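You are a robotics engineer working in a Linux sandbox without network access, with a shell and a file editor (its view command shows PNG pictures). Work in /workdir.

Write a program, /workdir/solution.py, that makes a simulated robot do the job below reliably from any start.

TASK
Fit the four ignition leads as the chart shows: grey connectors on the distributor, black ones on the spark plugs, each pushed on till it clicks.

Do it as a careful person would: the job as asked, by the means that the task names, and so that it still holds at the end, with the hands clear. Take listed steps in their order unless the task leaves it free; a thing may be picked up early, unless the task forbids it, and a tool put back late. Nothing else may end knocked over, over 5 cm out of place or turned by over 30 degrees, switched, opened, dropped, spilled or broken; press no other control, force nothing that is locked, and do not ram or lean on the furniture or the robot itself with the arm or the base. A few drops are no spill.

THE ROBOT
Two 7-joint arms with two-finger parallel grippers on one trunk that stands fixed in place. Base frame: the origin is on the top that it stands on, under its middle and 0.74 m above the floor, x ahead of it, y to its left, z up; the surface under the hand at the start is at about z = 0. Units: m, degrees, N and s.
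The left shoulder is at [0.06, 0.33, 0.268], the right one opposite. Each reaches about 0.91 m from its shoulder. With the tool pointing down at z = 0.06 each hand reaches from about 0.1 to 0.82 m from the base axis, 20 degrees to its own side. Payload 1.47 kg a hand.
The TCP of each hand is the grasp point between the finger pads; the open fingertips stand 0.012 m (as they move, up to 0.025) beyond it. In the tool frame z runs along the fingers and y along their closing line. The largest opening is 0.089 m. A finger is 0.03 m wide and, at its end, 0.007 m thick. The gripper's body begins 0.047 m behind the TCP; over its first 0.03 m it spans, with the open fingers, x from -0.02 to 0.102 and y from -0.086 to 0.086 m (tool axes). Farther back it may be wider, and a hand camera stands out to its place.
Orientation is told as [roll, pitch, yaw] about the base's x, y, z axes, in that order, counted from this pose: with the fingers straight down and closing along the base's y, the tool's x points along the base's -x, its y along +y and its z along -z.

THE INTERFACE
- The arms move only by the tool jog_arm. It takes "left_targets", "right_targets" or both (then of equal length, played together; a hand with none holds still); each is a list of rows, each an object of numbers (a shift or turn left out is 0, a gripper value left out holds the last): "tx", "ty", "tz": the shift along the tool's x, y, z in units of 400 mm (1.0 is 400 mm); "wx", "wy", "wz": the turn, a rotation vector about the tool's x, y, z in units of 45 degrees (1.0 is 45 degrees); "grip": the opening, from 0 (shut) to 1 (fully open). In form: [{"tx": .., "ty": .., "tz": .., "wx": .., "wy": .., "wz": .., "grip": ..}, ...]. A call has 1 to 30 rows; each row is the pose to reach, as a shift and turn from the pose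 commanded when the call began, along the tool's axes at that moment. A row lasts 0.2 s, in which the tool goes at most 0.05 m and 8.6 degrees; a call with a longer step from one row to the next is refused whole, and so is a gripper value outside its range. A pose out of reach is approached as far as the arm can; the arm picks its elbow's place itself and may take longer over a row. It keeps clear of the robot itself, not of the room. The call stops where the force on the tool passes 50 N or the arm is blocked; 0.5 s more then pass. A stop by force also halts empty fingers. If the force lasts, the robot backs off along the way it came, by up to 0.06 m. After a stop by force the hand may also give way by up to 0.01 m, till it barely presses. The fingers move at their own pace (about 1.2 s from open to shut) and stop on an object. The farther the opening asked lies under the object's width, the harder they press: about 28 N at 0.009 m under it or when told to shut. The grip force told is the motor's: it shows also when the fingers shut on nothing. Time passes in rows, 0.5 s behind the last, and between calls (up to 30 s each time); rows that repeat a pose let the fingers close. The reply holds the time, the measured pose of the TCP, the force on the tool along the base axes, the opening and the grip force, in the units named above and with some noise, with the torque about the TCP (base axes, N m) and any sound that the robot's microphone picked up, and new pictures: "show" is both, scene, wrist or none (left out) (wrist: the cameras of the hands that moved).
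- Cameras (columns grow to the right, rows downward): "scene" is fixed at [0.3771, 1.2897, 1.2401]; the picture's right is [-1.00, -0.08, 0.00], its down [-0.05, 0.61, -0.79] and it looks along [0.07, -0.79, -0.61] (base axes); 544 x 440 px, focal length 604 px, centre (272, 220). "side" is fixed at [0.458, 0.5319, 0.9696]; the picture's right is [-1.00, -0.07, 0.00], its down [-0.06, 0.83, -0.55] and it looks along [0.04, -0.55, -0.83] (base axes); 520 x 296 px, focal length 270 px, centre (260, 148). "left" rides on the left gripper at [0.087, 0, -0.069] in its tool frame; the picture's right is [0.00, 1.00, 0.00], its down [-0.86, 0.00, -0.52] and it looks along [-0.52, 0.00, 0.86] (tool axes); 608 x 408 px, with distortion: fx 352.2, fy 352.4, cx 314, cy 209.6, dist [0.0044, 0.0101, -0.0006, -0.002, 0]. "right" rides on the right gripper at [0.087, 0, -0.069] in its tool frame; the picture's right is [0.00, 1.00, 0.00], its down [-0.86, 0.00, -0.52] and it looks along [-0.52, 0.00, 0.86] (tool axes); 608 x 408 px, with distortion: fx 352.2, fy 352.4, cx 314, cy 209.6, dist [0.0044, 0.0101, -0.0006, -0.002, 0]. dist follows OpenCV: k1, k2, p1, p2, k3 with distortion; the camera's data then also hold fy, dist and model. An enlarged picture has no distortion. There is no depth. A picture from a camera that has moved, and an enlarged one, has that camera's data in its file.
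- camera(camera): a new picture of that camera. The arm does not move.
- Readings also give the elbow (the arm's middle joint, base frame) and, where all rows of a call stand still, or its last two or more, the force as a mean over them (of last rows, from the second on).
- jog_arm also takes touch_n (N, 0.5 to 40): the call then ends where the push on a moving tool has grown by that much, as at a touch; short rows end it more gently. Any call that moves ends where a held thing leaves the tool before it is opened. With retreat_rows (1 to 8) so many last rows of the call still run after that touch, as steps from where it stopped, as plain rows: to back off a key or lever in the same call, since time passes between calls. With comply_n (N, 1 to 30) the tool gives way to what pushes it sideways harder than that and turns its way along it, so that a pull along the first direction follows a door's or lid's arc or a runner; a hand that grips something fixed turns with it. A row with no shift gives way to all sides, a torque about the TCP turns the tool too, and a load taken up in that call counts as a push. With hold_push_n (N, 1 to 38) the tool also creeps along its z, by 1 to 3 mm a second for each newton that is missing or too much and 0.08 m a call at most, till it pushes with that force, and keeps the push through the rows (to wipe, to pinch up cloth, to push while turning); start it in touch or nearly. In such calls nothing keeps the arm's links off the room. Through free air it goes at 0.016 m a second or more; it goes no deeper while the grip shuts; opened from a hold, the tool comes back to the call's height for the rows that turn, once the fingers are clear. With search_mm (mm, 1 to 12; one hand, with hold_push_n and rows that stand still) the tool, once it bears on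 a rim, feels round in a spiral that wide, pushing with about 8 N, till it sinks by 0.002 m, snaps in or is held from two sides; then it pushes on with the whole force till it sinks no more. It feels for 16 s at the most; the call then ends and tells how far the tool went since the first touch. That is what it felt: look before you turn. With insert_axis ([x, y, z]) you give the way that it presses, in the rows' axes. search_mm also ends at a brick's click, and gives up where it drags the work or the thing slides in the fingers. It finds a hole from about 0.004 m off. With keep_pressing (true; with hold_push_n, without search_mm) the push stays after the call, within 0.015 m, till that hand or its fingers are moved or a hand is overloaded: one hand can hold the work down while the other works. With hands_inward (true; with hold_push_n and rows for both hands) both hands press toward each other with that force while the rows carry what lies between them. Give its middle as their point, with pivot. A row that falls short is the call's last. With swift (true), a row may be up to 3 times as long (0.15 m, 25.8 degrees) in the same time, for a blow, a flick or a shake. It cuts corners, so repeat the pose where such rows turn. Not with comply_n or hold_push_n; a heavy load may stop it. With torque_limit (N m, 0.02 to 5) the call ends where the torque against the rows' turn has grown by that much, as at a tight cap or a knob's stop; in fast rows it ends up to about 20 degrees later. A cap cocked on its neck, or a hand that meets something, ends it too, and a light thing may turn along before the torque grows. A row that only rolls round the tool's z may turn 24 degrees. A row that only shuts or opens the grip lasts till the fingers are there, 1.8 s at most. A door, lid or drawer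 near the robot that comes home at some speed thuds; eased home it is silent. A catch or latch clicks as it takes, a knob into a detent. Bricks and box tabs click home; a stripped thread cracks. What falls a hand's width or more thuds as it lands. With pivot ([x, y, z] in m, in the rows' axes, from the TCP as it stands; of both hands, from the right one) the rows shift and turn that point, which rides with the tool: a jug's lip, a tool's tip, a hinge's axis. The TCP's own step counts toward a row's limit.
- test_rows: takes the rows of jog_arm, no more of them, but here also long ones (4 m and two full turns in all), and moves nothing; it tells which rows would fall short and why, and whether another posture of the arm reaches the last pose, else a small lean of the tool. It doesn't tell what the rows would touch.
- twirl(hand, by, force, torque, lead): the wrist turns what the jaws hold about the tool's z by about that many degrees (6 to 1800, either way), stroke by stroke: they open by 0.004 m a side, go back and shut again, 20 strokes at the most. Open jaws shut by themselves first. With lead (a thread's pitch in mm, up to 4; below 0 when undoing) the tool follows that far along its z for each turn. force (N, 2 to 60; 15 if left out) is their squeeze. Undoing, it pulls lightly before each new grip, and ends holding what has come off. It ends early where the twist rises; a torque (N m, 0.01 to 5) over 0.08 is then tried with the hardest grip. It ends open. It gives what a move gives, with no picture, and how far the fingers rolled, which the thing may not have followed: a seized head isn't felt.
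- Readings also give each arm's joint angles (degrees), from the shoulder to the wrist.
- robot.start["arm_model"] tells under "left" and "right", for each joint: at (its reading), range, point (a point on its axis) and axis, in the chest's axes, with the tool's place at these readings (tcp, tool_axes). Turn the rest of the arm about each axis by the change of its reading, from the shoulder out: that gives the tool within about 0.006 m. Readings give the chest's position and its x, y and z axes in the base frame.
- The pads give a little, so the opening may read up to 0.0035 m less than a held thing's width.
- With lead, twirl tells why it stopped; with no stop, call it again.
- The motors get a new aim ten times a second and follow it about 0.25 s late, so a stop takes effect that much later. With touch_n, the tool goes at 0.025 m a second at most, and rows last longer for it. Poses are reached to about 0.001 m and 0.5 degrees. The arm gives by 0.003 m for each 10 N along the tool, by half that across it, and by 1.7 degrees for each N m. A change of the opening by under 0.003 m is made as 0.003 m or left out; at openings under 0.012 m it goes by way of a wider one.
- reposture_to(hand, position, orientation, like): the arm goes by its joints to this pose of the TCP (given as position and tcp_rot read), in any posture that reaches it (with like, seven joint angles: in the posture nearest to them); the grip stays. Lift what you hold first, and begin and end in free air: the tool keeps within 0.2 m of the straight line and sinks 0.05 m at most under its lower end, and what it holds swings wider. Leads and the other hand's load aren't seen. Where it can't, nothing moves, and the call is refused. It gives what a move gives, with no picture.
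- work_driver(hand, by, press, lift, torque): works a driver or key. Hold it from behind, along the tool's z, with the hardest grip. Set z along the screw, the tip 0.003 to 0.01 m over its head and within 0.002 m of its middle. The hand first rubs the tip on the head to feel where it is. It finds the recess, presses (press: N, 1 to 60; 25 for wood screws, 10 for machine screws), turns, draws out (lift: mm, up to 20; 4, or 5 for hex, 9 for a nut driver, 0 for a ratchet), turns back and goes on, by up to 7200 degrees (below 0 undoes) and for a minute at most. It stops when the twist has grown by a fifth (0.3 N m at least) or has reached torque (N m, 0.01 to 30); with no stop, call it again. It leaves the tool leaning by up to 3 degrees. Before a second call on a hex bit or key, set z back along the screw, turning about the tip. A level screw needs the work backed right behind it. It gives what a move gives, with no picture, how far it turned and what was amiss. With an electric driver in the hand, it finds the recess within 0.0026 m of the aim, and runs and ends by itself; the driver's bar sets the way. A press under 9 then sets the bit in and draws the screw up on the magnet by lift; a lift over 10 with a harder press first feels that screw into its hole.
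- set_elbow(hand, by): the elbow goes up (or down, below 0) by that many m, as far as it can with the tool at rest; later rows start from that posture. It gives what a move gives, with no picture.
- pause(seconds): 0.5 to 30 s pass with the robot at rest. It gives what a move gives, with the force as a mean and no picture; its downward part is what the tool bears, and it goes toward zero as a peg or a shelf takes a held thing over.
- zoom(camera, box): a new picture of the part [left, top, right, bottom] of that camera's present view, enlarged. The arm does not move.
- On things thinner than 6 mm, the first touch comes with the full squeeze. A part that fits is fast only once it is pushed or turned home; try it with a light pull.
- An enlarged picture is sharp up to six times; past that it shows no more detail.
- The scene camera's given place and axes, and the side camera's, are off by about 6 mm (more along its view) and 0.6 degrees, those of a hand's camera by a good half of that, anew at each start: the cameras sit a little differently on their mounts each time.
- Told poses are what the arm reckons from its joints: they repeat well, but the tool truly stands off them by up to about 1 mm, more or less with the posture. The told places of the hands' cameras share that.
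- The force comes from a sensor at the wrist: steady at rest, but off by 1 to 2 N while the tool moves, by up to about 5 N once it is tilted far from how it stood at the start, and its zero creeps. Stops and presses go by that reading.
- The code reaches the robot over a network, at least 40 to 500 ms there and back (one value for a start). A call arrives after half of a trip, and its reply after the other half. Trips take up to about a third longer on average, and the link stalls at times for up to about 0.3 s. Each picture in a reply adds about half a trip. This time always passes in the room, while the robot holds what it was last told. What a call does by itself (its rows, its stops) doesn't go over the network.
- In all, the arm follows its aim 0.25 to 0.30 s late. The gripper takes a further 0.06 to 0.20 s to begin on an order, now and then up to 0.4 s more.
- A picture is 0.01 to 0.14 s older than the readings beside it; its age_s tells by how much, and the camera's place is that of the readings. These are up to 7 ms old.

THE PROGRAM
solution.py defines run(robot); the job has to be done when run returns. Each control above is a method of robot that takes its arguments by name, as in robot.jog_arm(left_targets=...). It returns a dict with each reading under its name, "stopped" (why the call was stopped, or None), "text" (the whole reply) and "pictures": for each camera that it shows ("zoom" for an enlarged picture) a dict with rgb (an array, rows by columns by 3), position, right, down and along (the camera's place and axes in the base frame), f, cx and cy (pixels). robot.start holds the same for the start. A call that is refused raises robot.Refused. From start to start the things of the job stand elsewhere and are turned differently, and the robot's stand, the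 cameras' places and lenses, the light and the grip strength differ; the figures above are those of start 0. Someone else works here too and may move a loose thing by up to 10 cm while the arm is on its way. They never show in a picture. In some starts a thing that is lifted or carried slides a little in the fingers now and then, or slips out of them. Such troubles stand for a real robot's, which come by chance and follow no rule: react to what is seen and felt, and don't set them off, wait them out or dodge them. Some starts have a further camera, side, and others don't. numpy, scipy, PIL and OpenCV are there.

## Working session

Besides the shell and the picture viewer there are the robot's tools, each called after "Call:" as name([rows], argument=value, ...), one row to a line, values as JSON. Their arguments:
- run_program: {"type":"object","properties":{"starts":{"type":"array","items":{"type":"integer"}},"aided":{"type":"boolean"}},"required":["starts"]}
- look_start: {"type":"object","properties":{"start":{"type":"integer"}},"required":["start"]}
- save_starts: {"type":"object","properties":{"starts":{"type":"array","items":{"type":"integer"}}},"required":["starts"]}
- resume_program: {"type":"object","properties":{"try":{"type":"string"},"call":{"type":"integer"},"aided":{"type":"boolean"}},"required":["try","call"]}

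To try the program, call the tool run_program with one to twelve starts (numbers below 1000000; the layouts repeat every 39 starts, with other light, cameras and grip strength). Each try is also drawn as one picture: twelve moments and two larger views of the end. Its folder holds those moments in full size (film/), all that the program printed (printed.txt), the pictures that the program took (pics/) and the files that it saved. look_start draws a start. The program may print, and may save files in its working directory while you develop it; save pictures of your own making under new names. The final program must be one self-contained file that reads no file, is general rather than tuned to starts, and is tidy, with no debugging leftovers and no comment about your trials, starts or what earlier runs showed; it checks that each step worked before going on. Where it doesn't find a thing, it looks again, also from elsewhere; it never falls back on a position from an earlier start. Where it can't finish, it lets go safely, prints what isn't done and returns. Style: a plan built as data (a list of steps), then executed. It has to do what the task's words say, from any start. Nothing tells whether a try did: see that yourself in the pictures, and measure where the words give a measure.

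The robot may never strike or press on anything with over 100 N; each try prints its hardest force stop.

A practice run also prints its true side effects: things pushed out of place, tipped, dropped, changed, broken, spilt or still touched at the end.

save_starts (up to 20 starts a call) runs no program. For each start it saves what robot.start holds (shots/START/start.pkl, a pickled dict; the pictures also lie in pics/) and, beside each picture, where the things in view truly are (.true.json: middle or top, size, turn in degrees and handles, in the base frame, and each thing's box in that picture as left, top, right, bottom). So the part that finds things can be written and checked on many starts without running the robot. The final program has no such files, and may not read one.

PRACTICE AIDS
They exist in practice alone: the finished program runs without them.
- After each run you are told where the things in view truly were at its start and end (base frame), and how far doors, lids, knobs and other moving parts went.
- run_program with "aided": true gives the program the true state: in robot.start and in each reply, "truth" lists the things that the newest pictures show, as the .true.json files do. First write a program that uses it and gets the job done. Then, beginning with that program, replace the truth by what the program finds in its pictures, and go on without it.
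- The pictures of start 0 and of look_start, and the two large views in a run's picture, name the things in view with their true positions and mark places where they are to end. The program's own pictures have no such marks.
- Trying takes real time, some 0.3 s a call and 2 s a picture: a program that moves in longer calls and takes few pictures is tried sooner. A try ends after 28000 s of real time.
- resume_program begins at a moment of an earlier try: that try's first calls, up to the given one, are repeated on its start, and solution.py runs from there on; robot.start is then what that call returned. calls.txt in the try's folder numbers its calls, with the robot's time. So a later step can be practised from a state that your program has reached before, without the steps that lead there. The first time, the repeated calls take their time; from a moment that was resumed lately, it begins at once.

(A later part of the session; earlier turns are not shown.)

```bash
cd /workdir && cat parts/50_job.py | head -520
```

```text
# ---------------------------------------------------------------- the job

KINDS = {"right": GREY, "left": BLACK}  # the connector that each hand fits
HANDS = {GREY: "right", BLACK: "left"}
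OTHER = {"right": "left", "left": "right"}
SIDES = {"right": -1, "left": 1}
# How the fingers sit on a thing, the openings that then read, and the depths between which it bears a push.
Grip = namedtuple("Grip", "tilt depth along widths depths")
GRIPS = {GREY: Grip(20, 0.0175, 0.004, (0.0162, 0.0225), (0.016, 0.0238)),
         BLACK: Grip(2, 0.009, 0.003, (0.0142, 0.0195), (0.004, 0.017)),
         CABLE: Grip(0, 0.014, 0, (0.003, 0.0095), None)}
# A way to take a lead up; one that is not `handy` only serves to lay it down in a better place.
Grasp = namedtuple("Grasp", "cost hand spot roll opening handy")
DEEPEST = 0.0235  # a thing must not lie farther out than this along the fingers
HANGING_SCORES = {GREY: 0.56, BLACK: 0.74}  # the least match in the air; grey stands out little against the floor
TIPS = {GREY: TOWERS, BLACK: PLUGS}
SEATED = {GREY: 0.0135, BLACK: 0.027}  # how far the mouth goes past the tip of its tower or plug
STANDING_OUT = {GREY: 0.003, BLACK: 0.0045}  # one that is seen this far from its seat has not clicked
# How the hand leans round a connector: away from fitted ones, or towards its shoulder for the sake of reach.
ROLLS = {("right", GREY, 2): 12, ("left", BLACK, 1): -25, ("left", BLACK, 2): -22, ("left", BLACK, 3): -15}
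ASIDES = 0.001 * np.array([(0, 0), (0, 0), (0, -3), (0, 3), (3, 0), (-3, 0), (0, -6), (0, 6)])  # where pushes are tried
CRUISE = 0.3  # the hands pass over the engine at this height

# Hand poses for the first look round: place, heading, tilt.
LOOKOUTS = [{"left": ((0.42, 0.2, 0.4), 70, 10), "right": ((0.52, -0.22, 0.41), 15, -5)},
            {"left": ((0.42, 0.4, 0.4), 40, 0), "right": ((0.5, -0.05, 0.42), 40, -10)},
            {"left": ((0.5, 0.15, 0.4), 20, -10), "right": ((0.45, -0.4, 0.42), -20, -10)}]
# Close views of the engine: target (n, u, z), heading from n, elevation, roll.
SURVEYS = {"right": [((-0.06, 0, 0.13), 0, 38, 0), ((-0.06, -0.02, 0.13), -35, 42, 0), ((-0.06, 0.02, 0.13), 35, 42, 0)],
           "left": [((-0.06, 0.03, 0.13), 25, 45, -10), ((-0.06, 0.03, 0.12), 55, 42, 0), ((-0.06, 0.03, 0.13), 0, 48, -35)]}
CHECKS = [((-0.05, 0, 0.13), heading, elevation, roll)
          for heading, elevation, roll in ((0, 45, 0), (-30, 45, 0), (30, 45, 0), (-15, 60, 10), (20, 60, -10), (60, 45, 0))]
# The places (n, u, z) round which leads are looked for, and the elevations and rolls from which each is seen.
STATIONS = [(-0.13, 0.32, 0), (-0.1, -0.35, 0), (0.02, 0, 0), (-0.15, 0, 0.12), (-0.3, 0, 0),
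            (-0.06, -0.55, 0), (-0.02, 0.45, 0), (-0.3, 0.22, 0)]
SLANTS = [(60, 0), (82, 14), (82, -14)]


def grip_pose(spot, roll=0.0, side=UP):
    """The tool pose that grips a connector or piece of cable, with the fingers just off the bench if it lies there."""
    grip = GRIPS[spot.kind]
    axes = tool_axes(spot.axis, roll, grip.tilt, side)
    place = spot.centre - axes[:, 2] * grip.depth + spot.axis * grip.along
    half = spot.kind.radius + 0.012
    lowest = min((place + axes @ (x, y, 0.025))[2] for x in (-0.015, 0.015) for y in (-half, half))
    return place + UP * max(0, 0.0008 - lowest), axes


def view_poses(engine, views, distance=0.26):
    return [look_pose(engine(target), distance, engine.heading + heading, elevation, roll)
            for target, heading, elevation, roll in views]


def eased(poses):
    """These poses of the right hand, moved inwards together: off the left arm, and some way towards its reach."""
    inwards = level(heading_of((0.4, -0.05, 0) - poses[0][0]))
    for step in range(30):
        stretch = max(np.linalg.norm(drawn_back(pose, 0.247)[0] - RIGHT_SHOULDER) for pose in poses)
        if off_left_arm(poses) and (stretch < 0.705 or step >= 13):
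            break
        poses = [(place + 0.01 * inwards, axes) for place, axes in poses]
    return poses


def raised(pose, by):
    return pose[0] + by * UP, pose[1]


def at_least(pose, height):
    return raised(pose, max(0, height - pose[0][2]))


def drawn_back(pose, by):
    return pose[0] - by * pose[1][:, 2], pose[1]


class Job:
    def __init__(self, robot):
        self.robot, self.rig = robot, Rig(robot)
        self.attempt = 0  # how often the present step has failed
        self.rough, self.first_looks = None, []
        self.engines = {}  # each arm reckons its poses a little differently
        self.optics = {"left": (), "right": ()}  # the true mount and the bench's tones for each hand's camera
        self.holds = {}  # what each hand holds, in the tool's axes
        self.fitted = {}  # by kind and number, for each connector that is on: whether it has clicked
        self.rolls = defaultdict(int, ROLLS)
        self.stations, self.tried = list(STATIONS), []  # where to look for leads, and where they were reached for

    # ---- moving and looking

    def look(self, camera):
        return Picture(self.robot.camera(camera=camera)["pictures"][camera], *self.optics.get(camera, ()))

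    def check_holds(self):
        """Raises Trouble if the fingers' opening shows that what they held is gone."""
        if self.holds and self.rig.reply["stopped"]:
            self.rig.keep(self.robot.pause(seconds=1.0))
        for hand, hold in list(self.holds.items()):
            width = self.rig.width(hand)
            if width < GRIPS[hold.kind].widths[0] * 0.7:
                self.holds[hand] = Connector(CABLE, 0.015 * Z, N, 0)
                if width < 0.002:
                    del self.holds[hand]
                raise Trouble(f"the {hold.kind.name} slipped out of the {hand} hand")

    def move(self, routes, **options):
        arrived = self.rig.move(routes, **options)
        reason = self.rig.reply["stopped"] or "out of reach"
        self.check_holds()
        if not arrived:
            raise Trouble(f"the {' and '.join(routes)} hand did not get there: {reason}")

    def go(self, hand, *route, **options):
        self.move({hand: route}, **options)

    def fly(self, hand, pose):
        """Goes through free air by the joints, or in a straight line where that is refused."""
        try:
            self.rig.unwind(hand, *pose)
        except self.robot.Refused:
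            self.rig.go(hand, pose)

    def travel(self, hand, pose):
        """Takes an empty hand to a pose by way of the free air over the engine."""
        if self.rig.aim[hand][0][2] < CRUISE:
            self.rig.go(hand, at_least(self.rig.aim[hand], CRUISE))
        self.fly(hand, at_least(pose, CRUISE))
        return self.rig.go(hand, pose, settle=1)

    def park(self, hand, wide=False):
        """Takes an empty hand out of the way; swung wide, the left arm leaves room round its own base."""
        if hand == "right":
            route = [(self.rough(-0.07, -0.23, 0.33), tool_axes(self.rough.n))]
        else:
            ahead, aside, behind = ((LEFT_BASE + reach * level(bearing) + 0.35 * UP, tool_axes(level(bearing)))
                                    for bearing, reach in ((14, 0.37), (100, 0.43), (145, 0.6)))
            is_wide = self.rig.aim[hand][0][0] < -0.1
            route = [aside] * int(wide != is_wide) + [behind if wide else ahead]
        if hand not in self.holds and not self.rig.is_at(hand, *route[-1]):
            for pose in route:
                self.travel(hand, pose)

    def carry(self, hand, centre, axis, roll=0.0):
        """The tool pose that puts what the hand holds at this place, with its axis this way."""
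        hold = self.holds[hand]
        axes = tool_axes(axis, roll) @ tool_axes(hold.axis, side=-UP).T
        return centre - axes @ hold.centre, axes

    def note_hold(self, hand, thing):
        place, axes = self.rig.pose(hand)
        self.holds[hand] = thing._replace(centre=axes.T @ (thing.centre - place) * [1, 0, 1],
                                          axis=unit(axes.T @ thing.axis * [1, 0, 1]))

    def held(self, hand):
        (place, axes), hold = self.rig.pose(hand), self.holds[hand]
        return hold._replace(centre=place + axes @ hold.centre, axis=axes @ hold.axis)

    def close_on(self, hand, spot, opening):
        width = self.rig.grip(hand, 0)
        low, high = GRIPS[spot.kind].widths
        if not low < width < high:
            self.let_go(hand, opening)
            raise Trouble(f"the {hand} fingers stopped at {width * 1000:.0f} mm, which is not the {spot.kind.name}'s width")
        self.note_hold(hand, spot)

    def let_go(self, hand, opening):
        """Opens the fingers and draws them away; a loose lead needs a wide opening, or it twists and wedges in them."""
        self.holds.pop(hand, None)
        self.rig.grip(hand, opening)
        self.rig.go(hand, drawn_back(self.rig.aim[hand], 0.045), step=0.01, touch_n=6)

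    # ---- finding the engine

    def find_engine(self):
        self.rig.move({hand: [at_least(pose, 0.41)] for hand, pose in self.rig.aim.items()})
        for hand, (place, heading, tilt) in LOOKOUTS[self.attempt % len(LOOKOUTS)].items():
            self.fly(hand, (np.array(place), tool_axes(level(heading), 0, tilt)))
        looks = {camera: self.look(camera) for camera in self.robot.start["pictures"]}
        self.first_looks += looks.values()
        self.rough, score = sight_engine(self.first_looks)
        if score < 1.0:
            raise Trouble("the engine was not seen")
        self.park("left")
        self.survey("right", looks["right"], self.rough, 0.02)
        self.rough = self.engines["right"]
        self.survey("left", looks["left"], self.rough, 0.001)

    def views(self, hand, poses):
        """Pictures from these poses, one at a time."""
        for index, pose in enumerate(poses):
            if index:
                self.rig.go(hand, pose, settle=2)
            else:
                self.travel(hand, pose)
            yield self.look(hand)

    def survey(self, hand, first_look, rough, doubt):
        """Measures the engine's place and the camera's mount from several sides."""
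        pictures = list(self.views(hand, view_poses(rough, SURVEYS[hand])))
        engine, mount, marks = adjust(pictures + [first_look], rough, doubt)
        self.park(hand)
        if marks < 15:
            raise Trouble(f"the {hand} camera found only {marks} of the engine's marks")
        self.engines[hand], self.optics[hand] = engine, (mount, bench_round(engine, pictures))

    # ---- taking a lead from the bench

    def loose(self, pictures, near, reach, least_score=0.65):
        """The connectors near a place that are neither fitted nor held, grey ones first."""
        known = [self.seat(*end) for end in self.fitted] + [self.held(hand) for hand in self.holds if self.holds[hand].kind.half]
        found = [connector for connector in find_connectors(pictures, near, reach, known, least_score)
                 if not in_engine(self.rough, connector.centre, -0.004)]
        return sorted(found, key=lambda connector: -connector.score - 0.3 * (connector.kind is GREY))

    def scan(self, target, reach):
        """Looks down at a place from three sides: the pictures, and the loose connectors near it."""
        heading = (0, -20, 20)[self.attempt % 3]
        poses = view_poses(self.rough, [(target, heading, *slant) for slant in SLANTS], 0.41 - np.clip(target[2], 0, 0.1))
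        pictures = list(self.views("right", eased(poses)))
        return pictures, self.loose(pictures, self.rough(target), reach)

    def grasps(self, pictures, connector):
        """The ways to grip this connector or its cable with room for the fingers."""
        messes, reds = ([(picture, tone(picture)) for picture in pictures] for tone in (clutter, redness))
        cable = trace_cable(pictures, connector, 0.24)
        spots = [(0, connector)] + [(0.005 * index, Connector(CABLE, cable[index], unit(cable[index + 3] - cable[index - 3]), 1))
                                    for index in range(5, len(cable) - 3, 2)]
        for length, spot in spots:
            for roll in (0, 6, -6, 15, -15) + (30, -30, 60, -60, 90, -90) * int(spot.centre[2] > 0.025):
                place, axes = grip_pose(spot, roll)
                if (spot.centre - place) @ axes[:, 2] > DEEPEST:
                    continue
                room, doubt = room_beside(messes, spot, axes), 0
                if room < 0.0105:  # where the bench is not the background, only other cables can be told
                    room, doubt = min(room_beside(reds, spot, axes), 0.012), 7
                if room < 0.0105:
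                    continue
                doubt += 50 * max(0, 0.016 - room) + 50 * max(0, 0.73 - connector.score)
                doubt += 2 * sum(np.linalg.norm(spot.centre - tried) < 0.025 for tried in self.tried)
                cost = doubt + 3 * (spot.kind is CABLE) + 15 * length + abs(roll) / 30 + 4 * (1 + axes[2, 2])
                opening = 2 * (spot.kind.radius + min(room - 0.008, 0.007))
                for hand in ["right", "left"][:1 + (self.rough.local(spot.centre)[1] > 0.17)]:
                    handy = connector.kind is KINDS[hand] and length < 0.12
                    yield Grasp(cost + 7 * (hand == "left") + 8 * (not handy), hand, spot, roll, opening, handy)

    def first_feasible(self, grasps, most):
        """The best of these grasps, up to a cost, that keeps off the engine and is in reach; takes those it tests off the list."""
        grasps.sort(key=lambda grasp: grasp.cost)
        while grasps and grasps[0].cost < most:
            grasp = grasps.pop(0)
            pose = grip_pose(grasp.spot, grasp.roll)
            near = drawn_back(pose, 0.06)
            way = [raised(near, by) for by in np.arange(0, 0.25, 0.02)] + [drawn_back(pose, by) for by in (0.04, 0.02)]
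            if is_clear(self.rough, way + [pose] * int(grasp.spot.centre[2] < 0.17), grasp.opening):
                self.park(OTHER[grasp.hand], wide=True)
                if grasp.hand == "left":
                    self.park("left")
                if self.rig.reaches(grasp.hand, near, pose, via=[at_least(near, 0.22)]):
                    return grasp
        return None

    def choose_grasp(self):
        """Looks over the bench, piece by piece, till it sees a lead that a hand can grip."""
        self.park("left", wide=True)
        self.rig.grip("right", FULL_OPENING)
        grasps, looked_at = [], []
        for station in list(self.stations):
            for connector in self.scan(station, 0.3)[1]:
                if all(np.linalg.norm(connector.centre - place) > 0.07 for place in looked_at):
                    looked_at.append(connector.centre)
                    pictures, connectors = self.scan(self.rough.local(connector.centre), 0.11)
                    grasps += [grasp for connector in connectors for grasp in self.grasps(pictures, connector)]
                    if grasp := self.first_feasible(grasps, 3):
                        return grasp
            if grasp := self.first_feasible(grasps, 7):
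                return grasp
            self.stations.append(self.stations.pop(0))
        if grasp := self.first_feasible(grasps, 30):
            return grasp
        raise Trouble("no lead that a hand can grip was seen on the bench")

    @staticmethod
    def confirm(spot, picture):
        """The thing to grip as a last look from close by shows it."""
        across = np.linalg.svd([UP if spot.centre[2] < 0.03 else spot.centre - picture.place])[2][[1, 2, 0]]
        if spot.kind is CABLE:
            shifts = np.linspace(-0.004, 0.004, 17)[:, None] * picture.axes[:, 0]
            points = spot.centre + shifts[:, None] + np.linspace(-0.012, 0.012, 7)[:, None] * spot.axis
            fits = sample(redness(picture), picture.project(points)).mean(1)
            spot = spot._replace(centre=spot.centre + np.average(shifts, 0, fits ** 4 + 1e-6), score=fits.max() - 0.2)
        else:
            spot = Matcher(spot.kind, [picture]).refine(spot.centre, spot.axis, 0.002 * across[:2], 0.08 * across[2:])
        if spot.score < 0.45:
            raise Trouble("the lead no longer lies where it was seen")
        return spot

    def pick(self):
        """Lifts a lead off the bench."""
        _, hand, spot, roll, opening, handy = self.choose_grasp()
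        self.tried.append(spot.centre)
        self.rig.grip(hand, opening)
        near = drawn_back(grip_pose(spot, roll), 0.06)
        self.travel(hand, raised(near, 0.06))
        self.go(hand, near, step=0.02, settle=1, touch_n=8)
        spot = self.confirm(spot, self.look(hand))
        pose = grip_pose(spot, roll)
        self.rig.go(hand, drawn_back(pose, 0.02), pose, step=0.003, touch_n=5)
        if (spot.centre - self.rig.pose(hand)[0]) @ pose[1][:, 2] > DEEPEST + 0.002:
            self.rig.go(hand, near, step=0.01)
            raise Trouble("the fingers met something on their way down")
        self.close_on(hand, spot, opening)
        self.lift(hand, near, raised(near, 0.06))
        if not handy:
            self.lay_down()

    def lift(self, hand, *route):
        """Draws a lead up with care; one that is caught is put back."""
        start = self.rig.aim[hand]
        self.rig.go(hand, *route, step=0.015, touch_n=15)
        caught = self.rig.reply["stopped"]
        self.check_holds()
        if caught:
            self.rig.go(hand, start, step=0.015, touch_n=15)
            self.let_go(hand, 0.045)
            raise Trouble("the lead is caught")

    def bring_over(self, hand, place, axis):
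        """Takes a hanging lead to a place on the engine's left, high enough to pass over it."""
        engine = self.rough
        n, u, z = engine.local(self.held(hand).centre)
        route = []
        if u < -0.17:
            n, u, route = -0.1, -0.3, [(-0.15, -0.24, 0.43, engine.heading, 40), (-0.17, 0.15, 0.44, 20, 40)]
        elif u < 0.2:
            route = [(min(n, -0.02), u, 0.43, engine.heading, 40), (-0.05, 0.28, 0.43, 10, 30)]
        if z < 0.28:
            self.lift(hand, self.carry(hand, engine(n, u, 0.3), pitched(engine.heading, 30)))
        for centre, towards in [(engine(*stop[:3]), pitched(*stop[3:])) for stop in route] + [(place, axis)]:
            self.check_holds()
            pose = self.carry(hand, centre, towards)
            self.rig.go(hand, pose, step=0.02)
            self.check_holds()
            self.fly(hand, pose)

    def lay_down(self):
        """Puts what the hands hold on the bench beside the engine."""
        if len(self.holds) == 2:
            self.let_go("left", FULL_OPENING)
        for hand in list(self.holds):
            self.park(OTHER[hand], wide=True)
            self.bring_over(hand, self.rough(-0.04, 0.29, 0.33), self.rough.n)
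            self.rig.go(hand, self.carry(hand, self.rough(-0.04, 0.29, 0.16), self.rough.n, 20 * SIDES[hand]),
                        self.carry(hand, self.rough(-0.13, 0.3, 0.025), self.rough.n), step=0.02, touch_n=5)
            self.let_go(hand, 0.06)

    # ---- taking the other end in the air

    def see_hanging(self, hand, spot, side):
        """Finds this hand's connector round a spot in the air; lays the lead down unless just that one hangs there."""
        for rise, distance in ((0.03, 0.14), (0.1, 0.17), (-0.04, 0.17)):
            pictures = []
            for swing in (25, -25, 0):
                axes = tool_axes(pitched(side + swing + 180, 70), 0, 10, level(side + swing))
                self.rig.go(hand, drawn_back((spot + rise * UP, axes), distance), settle=2)
                self.check_holds()
                pictures.append(self.look(hand))
            hanging = [connector for connector in self.loose(pictures[::-1], spot, 0.15, HANGING_SCORES[KINDS[hand]])
                       if connector.centre[2] > 0.09 and connector.kind is KINDS[hand]]
            if hanging:
                break
        if len(hanging) != 1:
            self.lay_down()
            raise Trouble(f"{len(hanging)} {KINDS[hand].name}s were seen hanging")
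        return hanging[0]

    def take(self, hand):
        """Takes this hand's connector while the lead hangs from the other hand."""
        holder, side = OTHER[hand], -10 + 80 * SIDES[hand]
        spot = self.rough(0.04, 0.29, 0.22 if hand == "left" else 0.25)
        self.park(hand, wide=True)
        self.bring_over(holder, spot - 0.076 * level(-10) - 0.05 * SIDES[hand] * level(80) + 0.183 * UP, pitched(-10, 20))
        self.park(hand)
        self.rig.grip(hand, 0.05)
        connector = self.see_hanging(hand, spot, side)
        if np.linalg.norm(connector.centre - spot) > 0.04:
            before = self.rig.aim[holder][0]
            self.rig.shift(holder, spot - connector.centre, step=0.005, settle=10)
            connector = self.see_hanging(hand, connector.centre + self.rig.aim[holder][0] - before, side)
        for swing in (0, -20, 20, -40, 40):
            towards = level(side + swing) + 0.3 * UP
            pose = grip_pose(connector, 0, towards)
            if is_clear(self.rough, [pose, drawn_back(pose, 0.06)], 0.05) and self.rig.reaches(hand, drawn_back(pose, 0.1), pose):
                break
        else:
            raise Trouble("the hanging connector is out of reach")
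        self.go(hand, drawn_back(pose, 0.1), drawn_back(pose, 0.05), step=0.025, settle=2)
        try:
            connector = self.confirm(connector, self.look(hand))
            self.go(hand, grip_pose(connector, 0, towards), step=0.012)
            self.close_on(hand, connector, FULL_OPENING)
        except Trouble:
            self.rig.go(hand, drawn_back(pose, 0.14), step=0.02, touch_n=6)
            raise
        self.swing_out(hand)

    def upright(self):
        """The poses of both hands when they hold a lead between them beside the engine."""
        engine = self.rough
        return {"right": self.carry("right", engine(-0.01, 0.12, 0.32), pitched(engine.heading - 15, 15), 10),
                "left": self.carry("left", engine(0.03, 0.28, 0.3), engine.n, -15)}

    def swing_out(self, taker):
        """Goes half way to the upright poses, by a way that keeps the taking hand's wrist off its shoulder."""
        poses = {hand: part_way(self.rig.aim[hand], end, 0.5) for hand, end in self.upright().items()}
        poses[taker] = self.carry(taker, poses[taker][0] + 0.03 * level(0), pitched(-10, 15), -45 * SIDES[taker])
        self.rig.move({hand: [pose] for hand, pose in poses.items()}, step=0.015, swing=4)
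        self.check_holds()

    def side_by_side(self):
        """Turns both hands upright, from farther ahead if an arm comes too near the trunk."""
        for _ in range(3):
            arrived = self.rig.move({hand: [pose] for hand, pose in self.upright().items()}, step=0.015, swing=4, settle=2)
            self.check_holds()
            if arrived:
                return
            self.move({hand: [(place + 0.03 * level(0), axes)] for hand, (place, axes) in self.rig.aim.items()}, step=0.015)
        raise Trouble("the hands could not be turned upright")

    def holds_well(self, hand):
        """Looks at how a connector sits in the fingers: whether it sits well enough to be pushed on."""
        if self.holds[hand].kind is CABLE:
            return False
        now = find_held(self.look(hand), self.held(hand), self.rig.pose(hand)[1][:, 1])
        if now is None:
            return False
        self.note_hold(hand, now)
        hold, grip = self.holds[hand], GRIPS[now.kind]
        tilt = np.degrees(np.arctan2(-hold.axis[2], hold.axis[0]))
        return grip.depths[0] < hold.centre[2] < grip.depths[1] and abs(hold.centre[0] + grip.along) < 0.008 and abs(tilt - grip.tilt) < 12

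    def hold_both_ends(self):
        """Ends with the grey connector of a lead in the right hand and its black one in the left."""
        for _ in range(10):
            if not self.holds:
                self.pick()
            elif len(self.holds) == 1:
                self.take(OTHER[next(iter(self.holds))])
            else:
                self.side_by_side()
                poor = next((hand for hand in self.holds if not self.holds_well(hand)), None)
                if not poor:
                    return
                self.let_go(poor, FULL_OPENING)
        raise Trouble("the lead could not be taken by both connectors")

    # ---- pushing a connector on

    def seat(self, kind, number, hand="right", gap=None):
        """A connector as it sits on its tower or plug, or with its mouth this far before the tip."""
        engine, gap = self.engines[hand], -SEATED[kind] if gap is None else gap
        return Connector(kind, engine(TIPS[kind][number] + (kind.half + gap) * N), engine.n, 1)

    def facing(self, hand, number, gap, aside=(0, 0), pitch=0):
        """The tool pose that holds the hand's connector this far before its tip, and aside by (u, z)."""
        engine, kind = self.engines[hand], self.holds[hand].kind
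        centre = self.seat(kind, number, hand, gap).centre + engine.axes @ (0, *aside)
        return self.carry(hand, centre, pitched(engine.heading, pitch), self.rolls[hand, kind, number])

    def push(self, hand, number, patient):
        """Pushes the held connector on from where it is, and notes it as fitted if it is on.

        The hand gives way sideways, and wiggles the connector where it catches on its way to the catch.
        """
        kind, engine = self.holds[hand].kind, self.engines[hand]
        place, wanted = self.rig.aim[hand]
        unloaded, axes, drift, to_go = self.rig.force(hand), wanted, np.zeros(3), 1
        clicks, pushing, sideways, caught = self.rig.clicks, 0, np.zeros(3), False
        for _ in range(50):
            drift = (drift + 0.00015 * sideways) * (pushing > 2)
            place = place - engine.n * (0.003 if pushing < 12 else 0.002) + 0.0003 * sideways + drift
            wiggle = [(place + 0.002 * way, axes) for way in (engine.u, UP, -engine.u, -UP) for _ in range(2 * caught)]
            self.rig.go(hand, *wiggle, (place, axes), settle=2)
            if self.rig.clicks > clicks:
                break
            stopped = self.rig.reply["stopped"]
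            self.check_holds()
            force, (here, lean) = self.rig.force(hand) - unloaded, self.rig.pose(hand)
            pushing, sideways = force @ engine.n, force - force @ engine.n * engine.n
            before, to_go = to_go, (self.held(hand).centre - self.seat(kind, number, hand).centre) @ engine.n
            caught = bool(pushing > 4 and to_go > max(0.0085, before - 0.001))
            if stopped or pushing > 42 or (here - place) @ engine.n > 0.025:
                if kind is BLACK and to_go < 0.0095:
                    self.fitted[kind, number] = False
                break
            if to_go < -0.01 or pushing > 20 and to_go > 0.0105 and not patient:
                break
            axes = Rotation.from_rotvec(0.7 * turn_between(lean, wanted), degrees=True).as_matrix() @ axes
        self.rig.go(hand, self.rig.pose(hand))
        if self.rig.clicks > clicks:
            self.fitted[kind, number] = True
        return (kind, number) in self.fitted

    def withdraw(self, hand, number, on):
        """Leaves the tower or plug: without the connector if it is on, else with it."""
        if on or hand not in self.holds or self.holds[hand].kind is CABLE:
            self.let_go(hand, 0.028)
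        else:
            self.rig.go(hand, self.facing(hand, number, 0.016), step=0.004)
        self.rig.go(hand, at_least(self.rig.aim[hand], 0.22), step=0.02, touch_n=6)

    def plug_in(self, hand, number):
        """Pushes the held connector onto its tower or plug, and lets go."""
        name, on = self.holds[hand].kind.name, False
        try:
            for trial, aside in enumerate(ASIDES):
                self.go(hand, self.facing(hand, number, 0.014), step=0.01, settle=1)
                if not self.holds_well(hand):
                    raise Trouble(f"the {name} has shifted in the fingers")
```

```bash
cd /workdir && sed -n 520,660p parts/50_job.py; cat parts/90_dev.py; cat t33.py; cat sum.sh
```

```text
                    raise Trouble(f"the {name} has shifted in the fingers")
                self.go(hand, self.facing(hand, number, 0.012, aside), self.facing(hand, number, 0.005, aside), step=0.01, settle=2)
                if on := self.push(hand, number, patient=trial in (1, 6, 7)):
                    return
            raise Trouble(f"the {name} did not go on")
        finally:
            self.withdraw(hand, number, on)

    def regrip(self, kind, number):
        """Grips with the right hand a connector that sits on the engine; False if it is not there."""
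        self.park("left")
        connector = self.sight(kind, [number])[number]
        if connector:
            pose, opening = grip_pose(connector, self.rolls["right", kind, number]), 0.03 if kind is GREY else 0.038
            self.rig.grip("right", opening)
            self.travel("right", at_least(drawn_back(pose, 0.04), 0.21))
            self.go("right", drawn_back(pose, 0.04), pose, step=0.01, settle=2, touch_n=8)
            self.close_on("right", connector, opening)
        return bool(connector)

    def press_home(self, kind, number):
        """Finishes a push with the right arm, which is the stiffer one along the plugs."""
        if not self.regrip(kind, number):
            del self.fitted[kind, number]
            raise Trouble(f"the {kind.name} has come off")
        try:
            self.push("right", number, patient=True)
        finally:
            self.withdraw("right", number, True)
            self.park("right")
        if not self.fitted[kind, number]:
            connector = self.sight(kind, [number])[number]
            if not connector or self.standing_out(connector, number) > STANDING_OUT[kind] / 2:
                raise Trouble(f"the {kind.name} did not click")
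            self.fitted[kind, number] = True

    def unplug_grey(self, number):
        """Pulls a grey connector off again, so that its lead can be taken up anew."""
        if "left" in self.holds:
            self.go("left", self.waiting(number), step=0.015)
        if self.regrip(GREY, number):
            self.withdraw("right", number, False)
        del self.fitted[GREY, number]

    def waiting(self, number, rise=0.0):
        """Where the left hand holds the black connector while the grey one goes on."""
        return self.carry("left", self.rough(0.06, TOWERS[number][1] + 0.18, 0.22 + rise), self.rough.n, -20)

    def fit_grey(self, number):
        if self.attempt % 4 == 3:
            self.lay_down()
        self.hold_both_ends()
        above = self.facing("right", number, 0.02, (0, 0.21 - TOWERS[number][2]), 10)
        self.move({"right": [above, self.facing("right", number, 0.022)],
                   "left": [self.waiting(number, 0.03), self.waiting(number)]}, step=0.015)
        self.plug_in("right", number)
        self.park("right")

    def fit_black(self, number):
        if (BLACK, number) not in self.fitted:
            if (GREY, number) in self.fitted and not ("left" in self.holds and self.holds_well("left")):
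                self.unplug_grey(number)
            if (GREY, number) not in self.fitted:
                self.fit_grey(number)
            while self.rolls["left", BLACK, number] > -36 and not self.rig.reaches("left", self.facing("left", number, 0.026)):
                self.rolls["left", BLACK, number] -= 2
            self.go("left", self.facing("left", number, 0.022, (0.012, 0.04), 5), step=0.015)
            self.plug_in("left", number)
        if not self.fitted[BLACK, number]:
            self.press_home(BLACK, number)
        self.tried.clear()

    # ---- checking

    def sight(self, kind, numbers):
        """Looks at these towers or plugs: the connector that sits on each, or None."""
        seen = dict.fromkeys(numbers)
        for picture in self.views("right", view_poses(self.engines["right"], CHECKS)):
            for number in numbers:
                match = find_seated(picture, self.seat(kind, number), SEATED[kind])
                if match.score > (seen[number].score if seen[number] else 0.45):
                    seen[number] = match
            if all(connector and connector.score > 0.7 for connector in seen.values()):
                break
        return seen

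    def standing_out(self, connector, number):
        return (connector.centre - self.seat(connector.kind, number).centre) @ connector.axis

    def check(self, kind):
        """Looks whether all four connectors of a kind still sit home, and pushes home any that stands out."""
        self.park("left")
        self.rig.grip("right", FULL_OPENING)
        seen = self.sight(kind, list(TIPS[kind]))
        self.park("right")
        for number, connector in seen.items():
            if connector is None:
                raise Trouble(f"{kind.name} {number} is not seen in its place")
            if self.standing_out(connector, number) > STANDING_OUT[kind]:
                self.fitted[kind, number] = False
                self.press_home(kind, number)

    def stand_clear(self):
        """Puts down what the hands hold, unless its other end is fitted, and takes them out of the way."""
        if len(self.fitted) % 2 == 0:
            with suppress(Trouble, self.robot.Refused):
                self.lay_down()
        for hand in OTHER if self.rough else ():
            with suppress(self.robot.Refused):
                if hand in self.holds:
                    self.let_go(hand, 0.045)
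                self.park(hand)


# The lowest tower comes first, so that no fitted lead is in the fingers' way.
PLAN = [("find the engine", Job.find_engine, ()),
        ("grey connector on tower 4", Job.fit_grey, (4,)), ("black connector on plug 4", Job.fit_black, (4,)),
        ("grey connector on tower 3", Job.fit_grey, (3,)), ("black connector on plug 3", Job.fit_black, (3,)),
        ("grey connector on tower 2", Job.fit_grey, (2,)), ("black connector on plug 2", Job.fit_black, (2,)),
        ("grey connector on tower 1", Job.fit_grey, (1,)), ("black connector on plug 1", Job.fit_black, (1,)),
        ("check the grey connectors", Job.check, (GREY,)), ("check the black connectors", Job.check, (BLACK,))]
ATTEMPTS = 10


def run(robot):
    job = Job(robot)
    for index, (name, action, arguments) in enumerate(PLAN):
        for job.attempt in range(ATTEMPTS):
            try:
                action(job, *arguments)
                break
            except (Trouble, robot.Refused) as trouble:
                print(f"{name}: {trouble}")
        else:
            job.stand_clear()
            print("Not done:", "; ".join(step[0] for step in PLAN[index:]))
            return
    print("All four leads are fitted.")


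# ======== DEV ONLY
import json as _json, pickle as _pickle
np.set_printoptions(precision=3,suppress=True,linewidth=200)
_D=dict(n=0,truth=[],f=None,pics=[],job=None,clock=0,snaps={})
def _snap(j): return dict(rolls={(h,k.name,n):v for (h,k,n),v in j.rolls.items()},holds={h:(c.kind.name,c.centre,c.axis) for h,c in j.holds.items()},fitted={(k.name,n):v for (k,n),v in j.fitted.items()},stations=list(j.stations),tried=list(j.tried),aim=dict(j.rig.aim))
def _log(*a):
    if _D['f'] is None: _D['f']=open('log.txt','w')
    _D['f'].write(f"[{_D['n']} {_D['clock']:.0f}s] "+' '.join(map(str,a))+'\n'); _D['f'].flush()
def _taxis(t): return level(t['yaw']-90)*np.sin(np.radians(t['tilt']))+UP*np.cos(np.radians(t['tilt']))
def _err(m,tool=None):
    if m is None: return 'none'
    T=[t for t in _D['truth'] if 'conn' in t['name'] and m.kind.name in t['name']]
    s=f"{m.kind.name} {m.score:.2f} at {_D['job'].rough.local(m.centre)}"
    if not T: return s
    t=min(T,key=lambda t:np.linalg.norm(t['centre']-m.centre)); d=(m.centre-t['centre'])*1000; a=_taxis(t); a=a*np.sign(a@m.axis)
    s+=f" err {np.linalg.norm(d):.1f}mm {np.degrees(np.arccos(min(1,a@m.axis))):.1f}deg"
    mouth=d-1000*m.kind.half*(m.axis-a)
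    return s+f" mouth along {mouth@a:.1f} across {np.linalg.norm(mouth-a*(mouth@a)):.1f} z {mouth[2]:.1f}"
class _Spy:
    def __init__(s,r): s.r=r; s.start=r.start; s.Refused=r.Refused
    def __getattr__(s,k):
        f=getattr(s.r,k)
        def g(**kw):
            if _D['job']: _D['snaps'][_D['n']]=_snap(_D['job'])
            _D['n']+=1
            try: r=f(**kw)
            except s.Refused as e: _D['n']-=1; _log('REFUSED',k,e); raise
            _D['clock']=r.get('clock',_D['clock'])
            if r.get('pictures'): _D['truth']=r.get('truth') or []; _D['pics'].append((_D['n'],kw,_D['truth'],{h:(r.get(h+'_position'),r.get(h+'_tcp_rot')) for h in OTHER}))
            L=[l[:150] for l in r['text'].split('\n') if 'short by' in l or 'heard' in l]
            if k=='test_rows': L=[l[:100] for l in L]
            if r.get('stopped') or L: _log('   ',k,r.get('stopped'),L[:2],)
            return r
        return g
def _wrap(name,after):
    f=getattr(Job,name); static=isinstance(Job.__dict__[name],staticmethod)
    def g(self,*a,**k):
        try: out=f(*a,**k) if static else f(self,*a,**k)
        except Trouble as e: _log(name,'TROUBLE',e); raise
        after(self,out,*a); return out
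    setattr(Job,name,g)
_hs=lambda j,h:f"{h} hold {j.holds[h].centre*1000} pitch {np.degrees(np.arctan2(-j.holds[h].axis[2],j.holds[h].axis[0])):.1f} w {j.rig.width(h)}"
_wrap('survey',lambda j,o,h,*a:_log('survey',h,j.engines[h].origin,round(j.engines[h].heading,2),j.optics[h]))
_wrap('first_feasible',lambda j,o,gs,most:(o or gs) and _log('grasp',most,len(gs),o and (round(float(o.cost),2),o.hand,o.roll,round(float(o.opening),4),o.handy,_err(o.spot)) or round(float(gs[0].cost),1)))
_wrap('scan',lambda j,o,t,r:_log('scan',np.round(t,2),' | '.join(_err(c).split(' mouth')[0].replace(' connector','') for c in o[1])))
_wrap('confirm',lambda j,o,*a:_log('confirm',_err(o)))
_wrap('close_on',lambda j,o,h,*a:_log('closed',_hs(j,h)))
_wrap('see_hanging',lambda j,o,h,s,*a:_log('hanging',_err(o),'off',(o.centre-s)*1000,'axis',o.axis))
_wrap('holds_well',lambda j,o,h:_log('inhand',o,_hs(j,h),_err(j.held(h))))
_wrap('let_go',lambda j,o,h,*a:_log('let go',h))
_wrap('lay_down',lambda j,o:_log('laid down'))
_wrap('bring_over',lambda j,o,h,*a:_log('presented',h,j.rig.reply[h+'_joint angles']))
_wrap('sight',lambda j,o,k,*a:_log('sight',k.name,{n:c and (round(float(c.score),2),round(float((c.centre-j.seat(k,n).centre)@c.axis*1000),1)) for n,c in o.items()}))
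_push=Job.push
def _dev_push(j,hand,number,patient):
    go=j.rig.go; L=[]; f0=j.rig.force(hand); kind=j.holds[hand].kind; n=j.engines[hand].n; tip=j.seat(kind,number,hand,0).centre
    def spy(*a,**k):
        o=go(*a,**k); f=j.rig.force(hand)-f0
        if f@n>3 and hand in j.holds: L.append(f"{(tip-j.held(hand).centre)@n*1000:.1f}:{f@n:.0f},{f@j.rough.u:.0f},{f[2]:.0f}")
        return o
    j.rig.go=spy
    try: o=_push(j,hand,number,patient)
    finally: del j.rig.go
    _log('PUSH',hand,number,j.rolls[hand,kind,number],j.fitted.get((kind,number)),' '.join(L if len(L)<9 else L[:3]+['..']+L[-5:])); return o
Job.push=_dev_push
_init=Job.__init__
def _dev_init(j,r): _init(j,r); _D['job']=j
Job.__init__=_dev_init
_run=run
def print(*a): _log('PRINT',*a); _D['last']=a; _D['np']=_D.get('np',0)+1
def run(robot):
    import builtins
    try: _run(_Spy(robot))
    finally:
        j=_D['job']; builtins.print(str(_D.get('last'))[:90],_D.get('np',0)-1)
        _pickle.dump(dict(snaps=_D['snaps'],arm=robot.start.get('arm_model'),pics=_D['pics'],optics=j.optics,engines={h:(*e.origin,e.heading) for h,e in j.engines.items()}),open('dev.pkl','wb'))

def _restore(robot,S):
    K={k.name:k for k in (GREY,BLACK,CABLE)}; spy=_Spy(robot); spy.start=dict(robot.start,arm_model=S['arm']); _D['n']=S['n']
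    if 'left_position' not in spy.start: spy.start.update(robot.pause(seconds=.5)); _D['n']+=1
    j=Job(spy); j.optics=S['optics']; j.engines={h:Frame(*v) for h,v in S['engines'].items()}; j.rough=j.engines['right']
    if S.get('snap'):
        j.holds={h:Connector(K[k],c,a,1) for h,(k,c,a) in S['snap']['holds'].items()}; j.fitted={(K[k],n):v for (k,n),v in S['snap']['fitted'].items()}; j.stations=S['snap']['stations']; j.tried=S['snap']['tried']; j.rig.aim=S['snap']['aim']; j.rolls.update({(h,K[k],n):v for (h,k,n),v in S['snap'].get('rolls',{}).items()})
    return j
def _steps(j,plan):
    for name,action,arguments in plan:
        for j.attempt in range(ATTEMPTS):
            try: action(j,*arguments); break
            except (Trouble,j.robot.Refused) as t: print(name,t)
        else: return print('Not done',name)
    print('done')
from reach2 import *
for E in PL:
    out=[]; lo=9; mm=9
    for t in STATIONS+[(-.03,.42,0),(-.015,.48,0),(-.17,.3,0),(.01,-.18,0),(-.03,-.41,0),(.06,-.45,0)]:
        ks=[]
        for h in (0,-20,20):
            P=view_poses(E,[(t,h,*s) for s in SLANTS],.41-np.clip(t[2],0,.1)); Q=eased(P); ks.append(round(np.linalg.norm(P[0][0]-Q[0][0])*100))
            mm=min(mm,min(margin('right',q) for q in Q)); lo=min(lo,hand_points(Q,FULL_OPENING)[:,2].min())
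            if not is_clear(E,Q,FULL_OPENING): out.append(f'NOTCLEAR{t}{h}')
        if any(ks): out.append(f"{t[:2]}:{ks}".replace(' ',''))
    print(E.origin[:2],E.heading,round(mm,3),round(lo,3),' '.join(out))
#!/bin/bash
# sum.sh RUNNO : troubles of each start
for d in runs/$1_*; do echo "== $(basename $d) $(tail -1 $d/log.txt | cut -c1-60)"; grep "PRINT\|laid down\|inhand False\|PUSH.* None\|PUSH.* False" $d/log.txt | grep -v "All four" | sed -e 's/ connector//g' -e 's/mouth along.*//' | cut -c1-${W:-130} | head -${H:-14}; done
```

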